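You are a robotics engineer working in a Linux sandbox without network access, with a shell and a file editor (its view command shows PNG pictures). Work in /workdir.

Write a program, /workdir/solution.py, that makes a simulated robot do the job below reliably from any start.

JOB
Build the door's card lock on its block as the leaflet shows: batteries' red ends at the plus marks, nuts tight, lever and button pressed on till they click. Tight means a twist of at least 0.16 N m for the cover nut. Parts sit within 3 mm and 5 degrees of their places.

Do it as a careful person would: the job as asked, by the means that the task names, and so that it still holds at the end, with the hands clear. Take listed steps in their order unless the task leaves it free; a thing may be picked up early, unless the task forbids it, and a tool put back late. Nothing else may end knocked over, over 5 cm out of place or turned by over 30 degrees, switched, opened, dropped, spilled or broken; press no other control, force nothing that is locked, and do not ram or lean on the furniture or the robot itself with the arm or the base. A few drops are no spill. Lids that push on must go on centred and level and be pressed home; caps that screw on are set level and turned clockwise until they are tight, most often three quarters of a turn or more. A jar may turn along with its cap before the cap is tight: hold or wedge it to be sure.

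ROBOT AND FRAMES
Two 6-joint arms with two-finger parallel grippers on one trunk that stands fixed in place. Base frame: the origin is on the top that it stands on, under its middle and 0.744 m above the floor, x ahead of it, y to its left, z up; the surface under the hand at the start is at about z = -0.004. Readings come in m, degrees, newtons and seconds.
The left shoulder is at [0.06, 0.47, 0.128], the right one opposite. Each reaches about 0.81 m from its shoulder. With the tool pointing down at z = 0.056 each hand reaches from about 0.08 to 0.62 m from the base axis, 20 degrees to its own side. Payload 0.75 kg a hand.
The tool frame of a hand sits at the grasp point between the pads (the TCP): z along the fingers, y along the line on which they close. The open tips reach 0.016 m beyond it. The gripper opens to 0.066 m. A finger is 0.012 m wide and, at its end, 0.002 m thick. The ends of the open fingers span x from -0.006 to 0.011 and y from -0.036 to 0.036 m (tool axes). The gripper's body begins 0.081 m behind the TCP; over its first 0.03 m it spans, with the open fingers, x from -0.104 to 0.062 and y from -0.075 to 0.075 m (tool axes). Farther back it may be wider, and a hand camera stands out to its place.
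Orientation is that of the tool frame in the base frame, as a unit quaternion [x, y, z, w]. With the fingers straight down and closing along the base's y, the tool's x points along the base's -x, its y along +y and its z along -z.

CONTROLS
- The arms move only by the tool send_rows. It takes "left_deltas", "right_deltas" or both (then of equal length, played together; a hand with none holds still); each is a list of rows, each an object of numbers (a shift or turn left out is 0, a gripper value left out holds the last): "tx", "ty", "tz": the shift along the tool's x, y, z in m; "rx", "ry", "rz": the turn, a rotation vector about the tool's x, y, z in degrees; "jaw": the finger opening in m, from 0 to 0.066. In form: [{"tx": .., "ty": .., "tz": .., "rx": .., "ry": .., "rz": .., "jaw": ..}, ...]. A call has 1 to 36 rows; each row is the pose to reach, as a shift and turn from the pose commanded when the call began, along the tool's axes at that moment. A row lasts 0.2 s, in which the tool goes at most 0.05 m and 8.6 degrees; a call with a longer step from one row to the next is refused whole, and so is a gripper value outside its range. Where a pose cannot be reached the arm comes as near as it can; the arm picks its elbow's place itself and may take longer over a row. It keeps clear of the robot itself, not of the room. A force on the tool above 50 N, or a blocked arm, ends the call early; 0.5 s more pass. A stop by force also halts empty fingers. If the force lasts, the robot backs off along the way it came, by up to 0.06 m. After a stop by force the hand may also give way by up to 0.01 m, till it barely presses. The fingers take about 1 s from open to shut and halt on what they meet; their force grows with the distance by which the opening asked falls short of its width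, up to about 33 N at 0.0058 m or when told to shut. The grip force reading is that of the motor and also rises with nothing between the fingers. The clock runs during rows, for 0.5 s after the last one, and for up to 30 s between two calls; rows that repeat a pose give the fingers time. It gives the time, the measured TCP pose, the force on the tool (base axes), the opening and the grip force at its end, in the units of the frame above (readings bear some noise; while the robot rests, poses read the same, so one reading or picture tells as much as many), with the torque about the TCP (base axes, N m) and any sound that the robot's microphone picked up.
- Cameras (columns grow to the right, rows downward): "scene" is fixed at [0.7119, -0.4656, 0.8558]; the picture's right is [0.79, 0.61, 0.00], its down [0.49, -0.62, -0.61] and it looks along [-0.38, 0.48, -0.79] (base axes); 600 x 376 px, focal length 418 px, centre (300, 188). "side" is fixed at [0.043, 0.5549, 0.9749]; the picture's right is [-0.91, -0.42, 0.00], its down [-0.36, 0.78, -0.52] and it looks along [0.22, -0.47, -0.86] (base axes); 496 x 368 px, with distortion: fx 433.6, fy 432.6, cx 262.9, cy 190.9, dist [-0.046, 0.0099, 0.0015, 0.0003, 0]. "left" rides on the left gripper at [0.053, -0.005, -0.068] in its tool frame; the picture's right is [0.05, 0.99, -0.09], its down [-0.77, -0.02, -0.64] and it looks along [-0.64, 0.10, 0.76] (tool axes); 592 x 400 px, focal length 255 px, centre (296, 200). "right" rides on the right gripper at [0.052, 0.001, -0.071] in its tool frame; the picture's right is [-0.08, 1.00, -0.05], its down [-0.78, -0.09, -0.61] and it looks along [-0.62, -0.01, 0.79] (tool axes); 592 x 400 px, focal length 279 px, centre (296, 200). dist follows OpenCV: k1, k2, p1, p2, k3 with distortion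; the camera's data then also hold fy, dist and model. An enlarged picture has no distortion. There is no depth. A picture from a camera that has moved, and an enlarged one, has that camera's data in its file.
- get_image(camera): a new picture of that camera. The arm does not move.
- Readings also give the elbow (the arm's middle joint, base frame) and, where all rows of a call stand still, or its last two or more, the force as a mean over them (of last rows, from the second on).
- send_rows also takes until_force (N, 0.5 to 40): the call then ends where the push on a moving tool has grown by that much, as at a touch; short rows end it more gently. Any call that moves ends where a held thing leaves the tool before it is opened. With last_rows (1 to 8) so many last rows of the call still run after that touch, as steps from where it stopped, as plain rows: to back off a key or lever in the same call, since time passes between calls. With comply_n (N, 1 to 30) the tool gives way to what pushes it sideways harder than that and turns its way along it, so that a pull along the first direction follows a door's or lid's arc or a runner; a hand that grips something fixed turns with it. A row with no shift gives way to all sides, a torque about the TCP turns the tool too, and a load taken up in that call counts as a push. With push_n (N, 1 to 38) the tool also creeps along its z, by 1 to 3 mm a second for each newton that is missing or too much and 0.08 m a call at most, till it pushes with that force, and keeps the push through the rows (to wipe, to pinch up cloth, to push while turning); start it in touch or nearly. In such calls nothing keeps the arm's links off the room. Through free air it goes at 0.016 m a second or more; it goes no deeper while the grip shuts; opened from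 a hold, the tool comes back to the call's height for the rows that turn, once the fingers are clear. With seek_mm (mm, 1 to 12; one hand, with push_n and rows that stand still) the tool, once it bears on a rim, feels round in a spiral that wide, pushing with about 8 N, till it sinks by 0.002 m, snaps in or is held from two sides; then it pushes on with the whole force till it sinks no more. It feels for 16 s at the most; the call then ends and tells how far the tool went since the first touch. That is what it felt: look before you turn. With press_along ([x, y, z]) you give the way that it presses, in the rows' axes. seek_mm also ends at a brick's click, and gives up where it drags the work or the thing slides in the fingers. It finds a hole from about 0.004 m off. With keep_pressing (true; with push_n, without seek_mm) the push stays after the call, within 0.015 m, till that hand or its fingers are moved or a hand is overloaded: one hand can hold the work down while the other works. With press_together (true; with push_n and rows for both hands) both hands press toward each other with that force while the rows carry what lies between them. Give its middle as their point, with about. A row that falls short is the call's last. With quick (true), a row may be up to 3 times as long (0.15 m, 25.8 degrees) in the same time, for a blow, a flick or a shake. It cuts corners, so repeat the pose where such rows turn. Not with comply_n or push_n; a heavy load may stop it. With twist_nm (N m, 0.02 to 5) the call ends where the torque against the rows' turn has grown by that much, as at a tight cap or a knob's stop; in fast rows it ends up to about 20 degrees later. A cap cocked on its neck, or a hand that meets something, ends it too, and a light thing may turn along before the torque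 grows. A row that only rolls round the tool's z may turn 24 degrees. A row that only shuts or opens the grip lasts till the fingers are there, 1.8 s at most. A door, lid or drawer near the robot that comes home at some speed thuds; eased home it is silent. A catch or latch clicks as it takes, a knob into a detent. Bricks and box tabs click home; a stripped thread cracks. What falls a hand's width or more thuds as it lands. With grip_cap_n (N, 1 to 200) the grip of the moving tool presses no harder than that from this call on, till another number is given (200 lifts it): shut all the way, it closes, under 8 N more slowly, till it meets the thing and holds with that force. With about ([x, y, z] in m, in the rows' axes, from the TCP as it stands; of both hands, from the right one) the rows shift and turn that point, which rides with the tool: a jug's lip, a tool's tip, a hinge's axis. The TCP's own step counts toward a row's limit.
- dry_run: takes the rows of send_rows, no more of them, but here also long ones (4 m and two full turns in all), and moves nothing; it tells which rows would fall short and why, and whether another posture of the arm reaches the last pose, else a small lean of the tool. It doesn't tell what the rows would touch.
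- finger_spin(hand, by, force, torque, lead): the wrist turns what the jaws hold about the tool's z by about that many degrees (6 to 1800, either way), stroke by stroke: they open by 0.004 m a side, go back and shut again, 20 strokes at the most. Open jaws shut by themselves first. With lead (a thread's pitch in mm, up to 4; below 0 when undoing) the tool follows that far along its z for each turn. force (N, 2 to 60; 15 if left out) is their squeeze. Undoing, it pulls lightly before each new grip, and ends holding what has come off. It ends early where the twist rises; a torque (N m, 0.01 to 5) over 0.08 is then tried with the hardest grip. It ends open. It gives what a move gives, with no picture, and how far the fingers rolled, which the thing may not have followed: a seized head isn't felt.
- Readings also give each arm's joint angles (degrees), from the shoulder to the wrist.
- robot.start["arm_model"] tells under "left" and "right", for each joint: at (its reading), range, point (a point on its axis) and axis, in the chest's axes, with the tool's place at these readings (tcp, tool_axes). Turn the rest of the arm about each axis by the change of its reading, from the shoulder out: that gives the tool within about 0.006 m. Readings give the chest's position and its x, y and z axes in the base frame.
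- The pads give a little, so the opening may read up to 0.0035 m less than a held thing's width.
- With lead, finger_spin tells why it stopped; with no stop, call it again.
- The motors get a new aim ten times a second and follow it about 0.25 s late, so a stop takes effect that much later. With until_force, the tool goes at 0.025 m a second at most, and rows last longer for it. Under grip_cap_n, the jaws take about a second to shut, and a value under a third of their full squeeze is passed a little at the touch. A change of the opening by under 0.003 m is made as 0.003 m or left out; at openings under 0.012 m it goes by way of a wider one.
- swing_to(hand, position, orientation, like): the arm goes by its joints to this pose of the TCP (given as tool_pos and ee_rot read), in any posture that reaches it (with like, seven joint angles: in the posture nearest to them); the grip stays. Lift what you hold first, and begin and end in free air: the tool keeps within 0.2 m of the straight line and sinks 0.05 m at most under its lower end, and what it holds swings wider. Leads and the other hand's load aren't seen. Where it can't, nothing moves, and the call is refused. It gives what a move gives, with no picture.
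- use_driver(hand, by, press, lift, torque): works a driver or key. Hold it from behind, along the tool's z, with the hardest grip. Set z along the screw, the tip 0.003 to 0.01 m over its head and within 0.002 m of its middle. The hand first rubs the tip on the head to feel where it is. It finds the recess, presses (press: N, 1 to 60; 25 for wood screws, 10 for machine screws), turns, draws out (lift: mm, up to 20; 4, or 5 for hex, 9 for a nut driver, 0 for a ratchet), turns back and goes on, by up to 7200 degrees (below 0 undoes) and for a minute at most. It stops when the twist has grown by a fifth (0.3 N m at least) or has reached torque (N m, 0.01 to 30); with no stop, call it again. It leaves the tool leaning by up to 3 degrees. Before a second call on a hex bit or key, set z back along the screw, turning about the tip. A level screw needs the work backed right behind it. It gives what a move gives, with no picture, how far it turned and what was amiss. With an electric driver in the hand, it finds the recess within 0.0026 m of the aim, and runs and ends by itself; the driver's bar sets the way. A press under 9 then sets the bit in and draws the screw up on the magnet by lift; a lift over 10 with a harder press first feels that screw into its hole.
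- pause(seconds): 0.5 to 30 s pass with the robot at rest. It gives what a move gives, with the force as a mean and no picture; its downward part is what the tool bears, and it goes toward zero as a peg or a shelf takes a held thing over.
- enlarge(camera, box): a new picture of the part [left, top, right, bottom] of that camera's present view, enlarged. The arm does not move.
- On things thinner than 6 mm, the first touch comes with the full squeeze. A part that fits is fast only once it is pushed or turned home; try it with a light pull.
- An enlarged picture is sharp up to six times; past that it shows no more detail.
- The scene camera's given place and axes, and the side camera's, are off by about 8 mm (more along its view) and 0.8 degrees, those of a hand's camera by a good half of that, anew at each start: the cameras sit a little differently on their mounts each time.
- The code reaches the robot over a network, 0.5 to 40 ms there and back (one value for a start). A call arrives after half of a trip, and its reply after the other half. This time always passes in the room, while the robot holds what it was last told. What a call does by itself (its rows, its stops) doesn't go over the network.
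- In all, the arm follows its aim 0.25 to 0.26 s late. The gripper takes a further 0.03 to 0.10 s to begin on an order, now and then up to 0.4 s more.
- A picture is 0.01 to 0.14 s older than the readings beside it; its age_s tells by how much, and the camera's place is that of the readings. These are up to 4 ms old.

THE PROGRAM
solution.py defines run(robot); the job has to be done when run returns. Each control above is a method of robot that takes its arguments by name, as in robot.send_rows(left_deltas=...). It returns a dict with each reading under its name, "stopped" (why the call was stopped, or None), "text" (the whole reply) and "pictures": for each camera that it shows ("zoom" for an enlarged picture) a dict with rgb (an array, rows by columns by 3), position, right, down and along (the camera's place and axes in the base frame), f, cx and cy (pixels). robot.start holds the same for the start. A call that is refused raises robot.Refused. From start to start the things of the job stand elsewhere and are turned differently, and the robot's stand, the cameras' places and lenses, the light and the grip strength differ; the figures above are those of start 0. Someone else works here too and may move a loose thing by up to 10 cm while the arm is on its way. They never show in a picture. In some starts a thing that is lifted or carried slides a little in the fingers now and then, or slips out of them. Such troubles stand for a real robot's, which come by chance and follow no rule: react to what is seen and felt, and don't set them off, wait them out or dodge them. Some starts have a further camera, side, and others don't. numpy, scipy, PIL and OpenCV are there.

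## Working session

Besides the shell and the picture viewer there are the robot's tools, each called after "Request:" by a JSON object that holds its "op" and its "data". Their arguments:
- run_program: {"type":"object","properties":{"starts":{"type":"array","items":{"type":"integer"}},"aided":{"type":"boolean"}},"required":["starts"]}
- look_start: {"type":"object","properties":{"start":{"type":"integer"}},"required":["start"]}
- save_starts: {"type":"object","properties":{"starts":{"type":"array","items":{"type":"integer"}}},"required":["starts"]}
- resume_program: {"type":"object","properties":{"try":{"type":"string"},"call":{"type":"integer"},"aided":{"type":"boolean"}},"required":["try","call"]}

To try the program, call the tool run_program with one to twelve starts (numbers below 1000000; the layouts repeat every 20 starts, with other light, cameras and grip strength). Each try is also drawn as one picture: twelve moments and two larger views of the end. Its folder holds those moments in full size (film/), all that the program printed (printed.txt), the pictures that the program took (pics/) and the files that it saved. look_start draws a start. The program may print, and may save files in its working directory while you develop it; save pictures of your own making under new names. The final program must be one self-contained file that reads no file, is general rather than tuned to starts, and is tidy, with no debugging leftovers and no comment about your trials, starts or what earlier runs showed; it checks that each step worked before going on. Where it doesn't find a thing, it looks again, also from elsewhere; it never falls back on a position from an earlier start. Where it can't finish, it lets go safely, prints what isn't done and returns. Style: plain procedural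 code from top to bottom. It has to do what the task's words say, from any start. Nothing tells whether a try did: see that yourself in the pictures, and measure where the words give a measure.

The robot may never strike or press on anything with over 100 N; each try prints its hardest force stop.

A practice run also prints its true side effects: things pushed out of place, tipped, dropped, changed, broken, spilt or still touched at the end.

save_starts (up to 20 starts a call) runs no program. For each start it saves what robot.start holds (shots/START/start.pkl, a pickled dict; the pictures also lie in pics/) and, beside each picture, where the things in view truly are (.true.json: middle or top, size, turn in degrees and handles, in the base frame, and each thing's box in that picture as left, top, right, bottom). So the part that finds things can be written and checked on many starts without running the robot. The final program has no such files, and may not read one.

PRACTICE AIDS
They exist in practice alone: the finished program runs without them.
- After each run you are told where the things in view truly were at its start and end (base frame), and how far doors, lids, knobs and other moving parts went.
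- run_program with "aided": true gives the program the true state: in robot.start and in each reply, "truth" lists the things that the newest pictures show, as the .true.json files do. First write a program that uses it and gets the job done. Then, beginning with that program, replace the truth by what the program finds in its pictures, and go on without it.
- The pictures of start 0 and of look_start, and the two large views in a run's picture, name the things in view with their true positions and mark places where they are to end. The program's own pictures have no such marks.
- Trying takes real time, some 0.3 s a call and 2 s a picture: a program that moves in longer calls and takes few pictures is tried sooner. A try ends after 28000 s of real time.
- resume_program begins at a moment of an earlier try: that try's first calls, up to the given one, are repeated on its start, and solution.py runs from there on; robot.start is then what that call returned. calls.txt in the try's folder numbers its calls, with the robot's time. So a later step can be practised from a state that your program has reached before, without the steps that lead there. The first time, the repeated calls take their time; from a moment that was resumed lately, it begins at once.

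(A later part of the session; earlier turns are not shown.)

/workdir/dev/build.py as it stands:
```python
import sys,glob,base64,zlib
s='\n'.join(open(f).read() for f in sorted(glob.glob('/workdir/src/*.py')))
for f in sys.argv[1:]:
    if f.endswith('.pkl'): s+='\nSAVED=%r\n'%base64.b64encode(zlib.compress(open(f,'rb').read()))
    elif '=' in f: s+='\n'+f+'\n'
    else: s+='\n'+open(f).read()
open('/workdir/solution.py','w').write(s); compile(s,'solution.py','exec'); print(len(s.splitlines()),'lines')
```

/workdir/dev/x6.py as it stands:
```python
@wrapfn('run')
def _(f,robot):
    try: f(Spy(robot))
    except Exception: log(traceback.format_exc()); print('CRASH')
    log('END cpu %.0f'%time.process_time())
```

```bash
cd /workdir && cat src/i_work.py src/j_start.py
```

```text
# ---------------------------------------------------------------- taking and putting parts

def lose(item, pose):
    item['pose'], item['step'], item['last seen'] = None, None, middle_of(item['kind'], pose)


def take_hold(work, item, goal):
    """Grips a part with the hand and hold that suit its goal.  Gives that arm, and where it is to put the part."""
    kind = item['kind']
    for _ in range(4):
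        before, plan = item['pose'], plan_move(work, item, goal)
        if plan:
            arm, grip, hold, stop = plan
            take_turn(work, arm)
            arm['jaw'] = approach(arm, before @ hold, grip['width'], obstacles(work, [item]))[1]
            work['holds'].append(before @ hold)
            travel(work, arm, lifted(before @ hold, PICK_RISE))
        else:
            arm = work['arms']['left' if before[1, 3] > 0 else 'right']
            look_from_elsewhere(work, arm, middle_of(kind, before))
        score = measure(work, arm, item)
        if not score:
            lose(item, before)
            raise Trouble(f'the {kind} is not where it was')
        if plan and close_to(before @ hold, item['pose'] @ hold, 10 * MM, 8):
            break
    else:
        raise Trouble(f'no hand can take the {kind} as it lies')
    top = carry(item['pose'], body_of(item)['points'])[:, 2].max() - carry(item['pose'] @ hold, (0, 0, FINGER_TIP))[2]
    glide(arm, lifted(item['pose'] @ hold, top + 8 * MM))
    before = item['pose']
    if not measure(work, arm, item, score) or np.linalg.norm(gap(before @ hold, item['pose'] @ hold)[:3]) > 4 * MM:
        raise Trouble(f'the {kind} has moved')
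    settle(arm, item['pose'] @ hold, 1.0 * MM, 0.006)
    set_jaw(arm, 0, FULL_GRIP if stop is goal or 'weight' in PARTS[kind] else LIGHT_GRIP)
    in_hand, pinch = inverse(tool_at(arm)) @ item['pose'], carry(inverse(hold), grip['at'])
    in_hand = shift(0, -carry(in_hand, grip['at'])[1], 0) @ in_hand
    arm['held'] = {'item': item, 'pose': in_hand, 'pinch': pinch, 'width': grip['width']}
    check_grip(arm)
    return arm, stop


def held_down(arm):
    return arm['force'][2] < -14 - arm['load']


def lift_off(work, arm):
    """Lifts the part that was just gripped, unless it is caught.  The spindle is first turned square with the hole of its stand."""
    item, careful = arm['held']['item'], 12 * MM
    if np.linalg.norm(carry(inverse(work['board']), item['pose'][:3, 3])[:2] / MM - SPINDLE_STAND) < 12:
        item['pose'] = nearest_turn(item['kind'], frame(work['board'][:3, :3], item['pose'][:3, 3]), item['pose'])
        glide(arm, item['pose'] @ inverse(arm['held']['pose']), free=False)
        careful = 24 * MM
    start, arm['load'] = tool_at(arm), PARTS[item['kind']].get('weight', 0)
    for height, pace in ((careful, 0.005), (PICK_RISE, 0.012)):
        if glide(arm, lifted(start, height), pace, free=height > careful)['stopped'] or held_down(arm):
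            glide(arm, start, 0.005, free=False)
            raise Trouble(f"the {item['kind']} is caught")
    measure_held(arm, held_picture(arm))


def check_grip(arm):
    if not -4.5 * MM < arm['opening'] - arm['held']['width'] < 2.5 * MM:
        raise Trouble(f"the {arm['held']['item']['kind']} is not in the fingers as it should be")


def held_picture(arm, also=()):
    """A picture of the part in the fingers, and of some further points."""
    points = carry(tool_at(arm) @ arm['held']['pose'], body_of(arm['held']['item'])['points'])
    return snap(arm, np.vstack([around(points, 8 * MM), *also]))


def measure_held(arm, picture):
    """Updates the pose of the part in the fingers from a picture.  That it has swung or slid is believed only where that fits clearly better."""
    check_grip(arm)
    held, eye, screens = arm['held'], inverse(arm['mount']), [finger_screen(arm)]
    body, expected = body_of(held['item']), eye @ held['pose']
    closing, pinch = eye[:3, 1], carry(eye, held['pinch']) - expected[:3, 3]
    seen, share, _ = fit([picture], body, expected, screens, 2.2 * MM + 0.02 * body['radius'], stiffness(0.7, 0.5, 0.8, 1.2, closing, pinch))
    for slide, count in ((0.7, 8), (7, 16)):
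        other = fit_widely(picture, body, expected, screens, 4 * MM, stiffness(slide, 0.6, 12, 1.5, closing, pinch), count)
        seen, share = other if other[1] > 1.1 * share + 0.02 else (seen, share)
    if share < 0.5 * SURE[held['item']['kind']]:
        raise Trouble(f"the {held['item']['kind']} can't be made out in the fingers")
    held['pose'] = arm['mount'] @ seen


def lock_shape(work):
    """The block with the parts that are on it so far, in the block's frame."""
    back = inverse(work['block'])
    return joined([(BLOCK, np.eye(4))] + [(body_of(item), back @ item['pose']) for item in work['items'] if item['step']])


def measure_lock(work, arm, picture, spread, loose=None):
    """Trims the arm's reckoning, which may be off by about spread (mm), so that it agrees with a picture of the lock.

    The held part or a loose one may hide some of it.  Says whether the lock was made out."""
    screens, lock, camera = [finger_screen(arm)], lock_shape(work), camera_at(arm)
    if arm['held']:
        screens.append((body_of(arm['held']['item']), inverse(arm['mount']) @ arm['held']['pose'], 1.5 * MM))
    if loose:
        screens.append((body_of(loose), inverse(camera) @ loose['pose'], 1.5 * MM))
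    expected, tool = inverse(camera) @ work['block'], inverse(arm['mount'])[:3, 3]
    prior = stiffness(spread, spread, 0.2 * spread, 0.15 * spread, camera[2, :3], tool - expected[:3, 3])
    seen, share, _ = fit([picture], lock, expected, screens, (1 + spread) * MM, prior)
    if spread > 1:
        below = expected @ shift(carry(inverse(expected), tool) * (1, 1, 0))
        turned = [below @ turn(EZ, yaw) @ inverse(below) @ expected for yaw in np.arange(-6, 7, 1.5)]
        pushed = [fit([picture], lock, pose, screens, 2.5 * MM, prior) for _, pose in search(picture, lock, turned, below, 20 * MM, MM, screens)]
        seen, share, _ = max([(seen, share, 0.07), *((pose, part, 0) for pose, part, _ in pushed)], key=lambda f: f[1] + f[2])
    if share > 0.3:
        arm['trim'] = work['block'] @ inverse(seen) @ inverse(camera) @ arm['trim']
    return share > 0.3


def follow_block(work, arm):
    """Where the trim is too large to be the arm's error, takes it that the block has been pushed."""
    back, here = inverse(arm['trim']), tool_at(arm)[:3, 3]
    push = shift((carry(back, here) - here) * (1, 1, 0) + here) @ turn(EZ, heading(back[:3, 0])) @ shift(-here)
    if np.linalg.norm(carry(push, here) - here) > 3 * MM or abs(heading(push[:3, 0])) > 1:
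        work['block'], arm['trim'] = push @ work['block'], push @ arm['trim']
        for item in work['items']:
            if item['step']:
                item['pose'] = push @ item['pose']


def goal_of(work, step):
    """Where a step's part belongs, given how the part that carries it has come to sit."""
    pose = work['block'] @ step['seat']
    for item in work['items']:
        if item['step'] and item['kind'] == step.get('on'):
            meant = work['block'] @ item['step']['seat']
            pose = nearest_turn(item['kind'], item['pose'], meant) @ inverse(meant) @ pose
    return dict(step, pose=pose)


def let_go(work, arm, height, wait=0):
    """Opens the fingers a little, or more if one catches, and takes the hand up.

    It may first wait just above, so that a part that clings to a pad drops gently."""
    held = arm['held']
    held['item']['pose'], arm['held'], arm['load'] = tool_at(arm) @ held['pose'], None, 0
    for wider in (0, 10 * MM, 20 * MM):
        set_jaw(arm, held['width'] + PARTS[held['item']['kind']].get('release gap', RELEASE_GAP) + wider)
        start = tool_at(arm)
        glide(arm, lifted(start, (6 if wait else 14) * MM), 0.005, free=False)
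        if arm['force'][2] > -8 or gap(start, tool_at(arm))[2] > 5 * MM:
            break
        glide(arm, start, 0.005, free=False)
    else:
        raise Trouble(f"the fingers won't come off the {held['item']['kind']}")
    if wait:
        arm['robot'].pause(seconds=wait)
    glide(arm, lifted(start, height), 0.008)


def seat_for_held(work, arm, goal):
    """The pose in which to put down the held part, or None.  The fingers may come a little nearer to things than was planned."""
    held = arm['held']
    return best_seat(work, arm, held['item'], goal, inverse(held['pose']) @ shift(0, 0, -2 * MM), held['width'] - 2 * MM)[1]


def put_down(work, arm, stop):
    """Stands the held part on a free spot."""
    held, seat = arm['held'], seat_for_held(work, arm, stop)
    if seat is None:
        raise Trouble(f"the {held['item']['kind']} can't be put down as it is held")
    travel(work, arm, lifted(seat @ inverse(held['pose']), stop['hover']))
    with contextlib.suppress(Trouble):
        measure_held(arm, held_picture(arm))
    glide(arm, lifted(seat @ inverse(held['pose']), 6 * MM))
    glide(arm, lifted(seat @ inverse(held['pose']), -1.5 * MM), 0.003, free=False)
    relax(arm)
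    let_go(work, arm, PICK_RISE, 4)
    item = held['item']
    item['pose'] = rested(work, item['kind'], seat @ lean(EZ, stop['pose'][:3, 2] @ seat[:3, :3]))


def over_seat(arm, seat, height):
    """The tool's pose that has the held part at a height over its seat."""
    pose = arm['held']['pose']
    if PARTS[arm['held']['item']['kind']]['period'] == 0:
        pose = nearest_turn(arm['held']['item']['kind'], pose, inverse(tool_at(arm)) @ seat)
    return seat @ shift(0, 0, height) @ inverse(pose)


def offset_from(arm, seat):
    """Where the held part's foot is in its seat's frame."""
    return (inverse(seat) @ tool_at(arm) @ arm['held']['pose'])[:3, 3]


def look_at_seat(work, arm, seat, spread):
    picture = held_picture(arm, [around(seat[:3, 3], 35 * MM)])
    measure_held(arm, picture)
    return measure_lock(work, arm, picture, spread)


def come_over(work, arm, goal, seat):
    """Takes the held part over its seat, with the arm's reckoning trimmed there or, if the part hides the lock, beside it."""
    for aside in (0, 50, 80)[goal.get('first_view', 0):]:
        travel(work, arm, shift(goal['hover'] * EZ - aside * MM * work['block'][:3, 1]) @ seat @ inverse(arm['held']['pose']))
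        if look_at_seat(work, arm, seat, 3):
            if aside:
                glide(arm, over_seat(arm, seat, goal['hover']))
            return
    raise Trouble("the lock can't be made out")


def enter(work, arm, seat, entry, above, bite, play):
    """Lines the held part up by eye from above the height at which it meets a pin or hole, and lowers it past that height.

    Where it sits up, it is tried again, and then a little to each side."""
    closing = tool_at(arm)[:3, 1]
    for along, across in ((0, 0), (0, 0), (1, 0), (-1, 0), (0, 1), (0, -1), (2, 0), (-2, 0)):
        aim = shift(play * (along * np.cross(closing, EZ) + across * closing)) @ seat
        glide(arm, over_seat(arm, aim, entry + above))
        look_at_seat(work, arm, seat, 0.6)
        for height in (0.6 * above, 0.3 * above):
            glide(arm, over_seat(arm, aim, entry + height), 0.004)
        glide(arm, over_seat(arm, aim, entry - bite - 3.5 * MM), 0.003, free=False)
        check_grip(arm)
        if offset_from(arm, seat)[2] < entry - bite:
            return
    raise Trouble(f"the {arm['held']['item']['kind']} won't go into its place")


def insert(work, arm, goal):
    """Brings the held part over its place and lowers it till it sits.  Gives the pose that it is to have.

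    What goes on the spindle meets it as that stands, and is then turned square with the block."""
    held, leaning, play, arm['clicked'] = arm['held'], seat_for_held(work, arm, goal), goal.get('play', 0.9 * MM), False
    if leaning is None:
        raise Trouble(f"the {goal['kind']} can't be put in as it is held")
    seat = squared(goal['kind'], leaning)
    held['pose'] = held['pose'] @ inverse(leaning) @ seat
    come_over(work, arm, goal, seat)
    enter(work, arm, seat, goal['entry'], 8 * MM, goal.get('bite', 3.5 * MM), play)
    if 'then' in goal:
        enter(work, arm, seat, goal['then'], 4 * MM, 9 * MM, play)
    if goal.get('on') == 'spindle':
        seat = frame(nearest_turn(goal['kind'], work['block'] @ goal['seat'], seat)[:3, :3], seat[:3, 3])
    if goal['forces']:
        home = over_seat(arm, seat, max(work['block'][2, 3] + goal.get('lowest', -1) - tip_height(over_seat(arm, seat, 0)), 0))
        if gap(home, tool_at(arm))[2] > 0 or 'lowest' not in goal:
            glide(arm, home, 0.006, free=False)
            bear_down(arm, home, goal['forces'], -4 * MM if goal.get('clicks') else 1.2 * MM)
    return seat


def bear_down(arm, goal, forces, within):
    """Presses harder and harder, till something clicks or the tool is within so much of a pose's height, and eases off."""
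    def push(force):
        return press(arm, shift(0, 0, min(gap(goal, tool_at(arm))[2], 0)) @ goal, force + arm['load'])['stopped']

    for force in forces:
        if push(force) or arm['clicked'] or np.linalg.norm(arm['force']) > 39 or gap(goal, tool_at(arm))[2] < within:
            break
    if arm['clicked']:
        send(arm, [{'tz': 0}] * 15)
        push(2.5 - arm['load'])
    else:
        relax(arm)


def tamp(work, arm, item, within):
    """Presses a part that is on the lock home with the nearly shut fingertips."""
    top, options = PARTS[item['kind']]['top'], []
    things = obstacles(work, [other for other in work['items'] if other['kind'] in (item['kind'], 'holder')])
    spot = np.r_[carry(item['pose'], top['at'])[:2], carry(work['block'] @ item['step']['seat'], top['at'])[2]]
    for yaw in top['yaws']:
        for tilt in range(-24, 25, 8):
            goal = shift(spot) @ turn(EZ, heading(item['pose'][:3, 0]) + yaw) @ turn(EY, tilt) @ DOWN
            goal = goal @ shift(5 * MM * np.sign(tilt) - PAD_MIDDLE, 0, -FINGER_TIP)
            effort = strain(arm, goal, 35 * MM) + np.abs(joints_for(arm, goal) - arm['q']).max() / 200
            options.append((effort, functools.partial(squeeze, arm, goal, 3 * MM, things), goal))
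    goal = cheapest(options)[1]
    if goal is None:
        raise Trouble(f"the {item['kind']} can't be pressed")
    set_jaw(arm, 3 * MM)
    travel(work, arm, shift(0, 0, 25 * MM) @ goal)
    measure_lock(work, arm, snap(arm, around(item['pose'][:3, 3], 60 * MM)), 2)
    settle(arm, shift(0, 0, 12 * MM) @ goal, 1.2 * MM)
    glide(arm, shift(0, 0, 1 * MM) @ goal, 0.004, free=False)
    bear_down(arm, goal, (8, 16, 23, 29, 34, 38), within)
    glide(arm, shift(0, 0, 12 * MM) @ goal, 0.005, free=False)
    arm['jaw'] = OPEN
    glide(arm, lifted(goal, 35 * MM))


def stroke(arm, centre, free_run, twist, running):
    """Grips a nut and turns it about its axis, as far as the wrist goes or till it is tight.  Gives the most twist that it took.

    The steps shorten as the degrees of free run are used up and as the twist grows.  running collects the readings while it runs easily."""
    set_jaw(arm, 0)
    start, end = shift(-centre) @ tool_at(arm), 161 - arm['sense'] * arm['q'][5]
    turned, most = 0, 0
    while turned < end - 2 and most < TWIST_AIM and arm['opening'] > 15 * MM:
        by = np.clip((free_run - turned) / 9, 18, 165) if max(twist, most) < 0.06 else max((TWIST_AIM - twist) / 0.016, 3)
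        angles = ramp(turned, min(turned + by, end), 7)
        poses = [shift(centre - EZ * NUT_PITCH * a / 360) @ turn(EZ, -a) @ start for a in angles]
        if follow(arm, [joints_for(arm, pose) for pose in poses], free=False)['stopped']:
            break
        turned, twist = angles[-1], twist_on(arm, 0) - np.median(running)
        if twist > 0.06:
            twist = twist_on(arm, 3) - np.median(running)
        if twist > 0.08:
            most, end = max(most, twist), min(end, turned + 60)
        else:
            running.append(twist_on(arm, 0))
    return most


def reach_back(work, arm, item):
    """Opens the fingers from a nut, winds the wrist back and sets them round the nut where it is now seen."""
    grip = PARTS['nut']['grips'][0]
    set_jaw(arm, grip['width'] + 18 * MM)
    if arm['lost']:
        regain_track(arm)
    roll(arm, -165 - arm['sense'] * arm['q'][5])
    camera = camera_at(arm)
    picture = snap(arm, around(middle_of('nut', item['pose']), 25 * MM))
    seen, share, _ = max((fit([picture], body_of(item), inverse(camera) @ item['pose'] @ turn(EZ, by), [finger_screen(arm)], 3 * MM,
                              stiffness(3, 1, 10, 0.3, camera[2, :3])) for by in (0, *PARTS['nut']['twins'])), key=lambda f: f[1])
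    if share < 0.35:
        raise Trouble('the nut is not on its stud')
    item['pose'] = frame(item['pose'][:3, :3], (camera @ seen)[:3, 3])
    hold = hold_pose(grip, heading(-tool_at(arm)[:3, 0]), 0)
    settle(arm, shift(item['pose'][:3, 3] + 1 * MM * EZ) @ hold, 1.0 * MM)
    relax(arm)


def tighten(work, arm, seat):
    """Screws the held nut down its stud till it is tight, at first under a light push, and takes the hand off it."""
    item, in_hand, running, twists = arm['held']['item'], arm['held']['pose'], [0.04, 0.05], [0]
    item['pose'], arm['held'], arm['load'] = seat @ shift(offset_from(arm, seat)), None, -3
    for _ in range(15):
        height = item['pose'][2, 3] - seat[2, 3]
        twists.append(stroke(arm, item['pose'][:3, 3], height / NUT_PITCH * 360, twists[-1], running))
        if arm['load']:
            item['pose'], arm['load'] = frame(seat[:3, :3], (tool_at(arm) @ in_hand)[:3, 3]), 0
            relax(arm)
        else:
            item['pose'] = shift(0, 0, -np.clip(height, 0, 0.8 * NUT_PITCH)) @ item['pose']
        if twists[-1] >= TWIST_AIM or sum(twist > TWIST_LEAST for twist in twists) == 3:
            set_jaw(arm, OPEN)
            glide(arm, lifted(tool_at(arm), 40 * MM), 0.008, free=False)
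            return
        reach_back(work, arm, item)
    raise Trouble("the nut won't get tight")


def measure_seated(work, arm, item, seat, droops):
    """Looks at a part that was put into the lock at a seat (block frame).  Gives a score for the sighting, and its pose in that frame."""
    body = body_of(item)
    picture = snap(arm, around(carry(work['block'] @ seat, body['points']), 25 * MM))
    item['pose'] = work['block'] @ seat
    measure_lock(work, arm, picture, 1.5, item)
    follow_block(work, arm)
    camera, seat = camera_at(arm), work['block'] @ seat
    screens, eye, up = screens_for(work, arm, seat[:3, 3], [item]), inverse(camera), camera[2, :3]
    home = fit([picture], body, eye @ seat, screens, 2 * MM, stiffness(0.6, 0.4, 4, 0.7, up))[:2]
    amiss = [shift(0, 0, z * MM) for z in (2, 6, 10)] + [turn(EX, by) for by in droops]
    other = max((fit_widely(picture, body, eye @ seat @ off, screens, 2 * MM, stiffness(1.2, 3, 6, 4, up)) for off in amiss), key=lambda f: f[1])
    seen = other[0] if other[1] > 1.12 * home[1] + 0.03 else home[0]
    return likeness(picture, item['kind'], seen, screens), squared(item['kind'], inverse(work['block']) @ camera @ seen)


def check_seated(work, arm, item, step, seat):
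    """Books a part as fitted if it is seen to sit at a seat (block frame), at the latest from another side.  Gives how high over that it is."""
    kind, item['step'], best = item['kind'], None, (0, seat)
    slack, enough = 2.5 if 'top' in PARTS[kind] else 1, SURE[kind] * (0.3 if step.get('faint') else 0.5)
    for again in (False, True):
        if again:
            look_from_elsewhere(work, arm, middle_of(kind, work['block'] @ seat))
        score, pose = measure_seated(work, arm, item, seat, step.get('droops', ()))
        off = gap(seat, nearest_turn(kind, pose, seat))
        sits = np.linalg.norm(off[:3] / (1, 1, slack)) < 2.6 * MM * slack ** 0.5 and np.linalg.norm(off[3:]) < np.radians(4.5 * slack)
        if sits and score > max(enough, 0.6 * best[0]):
            item['pose'], item['step'] = work['block'] @ shift(0, 0, -off[2]) @ pose, step
            return off[2] + np.linalg.norm(off[3:5]) * 10 * MM
        best = max(best, (score, pose), key=lambda sighting: sighting[0])
    item['pose'] = work['block'] @ best[1]
    if best[0] < enough:
        lose(item, item['pose'])
    raise Trouble(f'the {kind} does not sit as it should')


def next_part(work, step, goal):
    """The part to use for a step: the one that it was begun with, or else the handiest loose one, from the right.  Lost ones are sought."""
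    items = [item for item in work['items'] if item['kind'] == step['kind'] and (item['step'] is None or item['step'] is step)]
    lost = next((item for item in items if item['pose'] is None), None)
    if lost:
        find_parts(work, lost['last seen'])
    items = [item for item in items if item['pose'] is not None]
    if not items:
        raise Trouble(f"no {step['kind']} was found")
    return min(items, key=lambda item: (np.linalg.norm(gap(item['pose'], goal['pose'])[:3]) > 40 * MM,
                                        best_move(work, item, holds_on(work, item, item['pose']), goal)[0] > 9, item['pose'][1, 3]))


def bring(work, item, goal):
    """Takes a part to its goal, by way of free spots if need be, and keeps hold of it.  Gives the arm and the part's due pose."""
    for _ in range(5):
        arm, stop = take_hold(work, item, goal)
        if item['kind'] == 'nut' and np.linalg.norm(item['pose'][:3, 3] - goal['pose'][:3, 3]) < 7 * MM:
            return arm, goal['pose']
        lift_off(work, arm)
        if stop is goal:
            return arm, insert(work, arm, goal)
        put_down(work, arm, stop)
    raise Trouble(f"the {item['kind']} can't be brought to its place")


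def do_step(work, step):
    """Fits one part, and makes sure that it sits."""
    goal = goal_of(work, step)
    item = next_part(work, step, goal)
    item['step'] = None
    arm, seat = bring(work, item, goal)
    if step['kind'] == 'nut':
        tighten(work, arm, seat)
    else:
        let_go(work, arm, max(goal['hover'], 40 * MM))
    seat = inverse(work['block']) @ seat
    for presses in range(4):
        height = check_seated(work, arm, item, step, seat)
        if arm['clicked'] if step.get('clicks') else step['kind'] != 'battery' or presses and height < 1.8 * MM:
            return
        tamp(work, arm, item, -5 * MM if step.get('clicks') or presses else 0.5 * MM)
    raise Trouble(f"the {item['kind']} won't go home")


def clear_hand(work, arm):
    """After trouble, stands what the hand still holds on a free spot, unless it is caught, and takes the hand up."""
    held = arm['held']
    if held:
        set_jaw(arm, 0)
    start = tool_at(arm)
    if held and arm['opening'] > 4 * MM and (start @ held['pose'])[2, 3] > held['item']['pose'][2, 3] + 6 * MM:
        rise(arm, 45 * MM)
        for spot in () if held_down(arm) else free_spots(work, held['item']) + [held['item']['pose']]:
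            stop = {'pose': spot, 'hover': 30 * MM}
            if seat_for_held(work, arm, stop) is not None:
                return put_down(work, arm, stop)
        glide(arm, start, 0.005, free=False)
    if held:
        lose(held['item'], tool_at(arm) @ held['pose'])
        arm['held'], arm['load'] = None, 0
    if tool_at(arm)[2, 3] < work['block'][2, 3] + 0.09:
        set_jaw(arm, arm['opening'] + (10 * MM if arm['jaw'] < arm['opening'] - 2 * MM else 0))
        rise(arm, 45 * MM)

# ---------------------------------------------------------------- getting to know the arms and the block

def study_block(work, arm):
    """Looks at the block from several sides, to find it and the errors in this arm's readings."""
    side, count = arm['side'], 0
    for x, yaw, tilt, roll, far in ((60, -10, -10, 0, 0.29), (60, -70, -20, 0, 0.26), (100, -120, -5, 10, 0.24), (80, -30, -30, -15, 0.24),
                                    (90, 30, 0, -15, 0.24), (70, -40, 0, -20, 0.21), (110, 150, 25, 0, 0.22), (110, -170, 20, 15, 0.22)):
        q = joints_for(arm, view_pose(arm, carry(work['block'], (-side * x * MM, 0, 0)), yaw * side, tilt, roll * side, far))
        if joint_room(q) < 0:
            continue
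        follow(arm, sweep(arm, arm['q'], q))
        known = bool(work['views'])
        seen, share, _ = find_block(arm, snap(arm), work['block'], 0.04 if known else 0.13, range(-8, 9, 2) if known else range(-21, 22, 3))
        if share > 0.42:
            if not known:
                pose = camera_at(arm) @ seen
                work['block'] = shift(pose[:3, 3]) @ turn(EZ, heading(pose[:3, 0]))
            work['views'].append((arm, arm['q'], seen))
            calibrate_arms(work)
            count += 1
    arm['parked'] = False
    if count < 2:
        raise Trouble('the block was not found')


def get_ready(work):
    """Finds each hand camera's true place, the errors of the arms and the block."""
    for arm in work['arms'].values():
        follow(arm, sweep(arm, arm['q'], joints_for(arm, parking_pose(arm))))
        find_mount(arm)
    for arm in work['arms'].values():
        study_block(work, arm)
        work['board'] = work['block']
        park(work, arm)


# ---------------------------------------------------------------- the job

ATTEMPTS = 8


def clear_hands(work):
    for arm in work['arms'].values():
        for _ in range(3):
            with contextlib.suppress(Trouble):
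                clear_hand(work, arm)
                break


def see_through(work, step):
    """Does a step, beginning it afresh after each trouble, and then rather with another hold."""
    for attempts_left in range(ATTEMPTS, 0, -1):
        work['holds'] = []
        try:
            return do_step(work, step)
        except Trouble as trouble:
            if attempts_left == 1:
                raise
            print(f'Once more: {trouble}.')
            work['failed holds'] += work['holds'][-1:]
            clear_hands(work)


def run(robot):
    about = shift(0.4, 0.03, 0.052) @ turn(EZ, -90)
    work = {'arms': {name: new_arm(robot, name) for name in ('left', 'right')}, 'views': [], 'failed holds': [], 'block': about, 'board': about,
            'items': [{'kind': step['kind'], 'pose': None, 'step': None, 'last seen': None} for step in STEPS]}
    to_do = list(STEPS)
    try:
        get_ready(work)
        find_parts(work)
        while to_do:
            see_through(work, to_do[0])
            to_do.pop(0)
        print('The lock is built.')
    except Trouble as trouble:
        print(f"Stopped because {trouble}.  Not fitted: {', '.join(step['kind'] for step in to_do)}.")
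        clear_hands(work)
    for arm in work['arms'].values():
        with contextlib.suppress(Trouble):
            park(work, arm)
```

```bash
cd /workdir && cp -r src src_ctx11 && python3 dev/build.py dev/hooks.py dev/x6.py ATTEMPTS=6 && df -h /workdir | tail -1 && du -sh runs
```

```text
2264 lines
/dev/vda        252G  5.4G   76G   7% /
3.6G	runs
```

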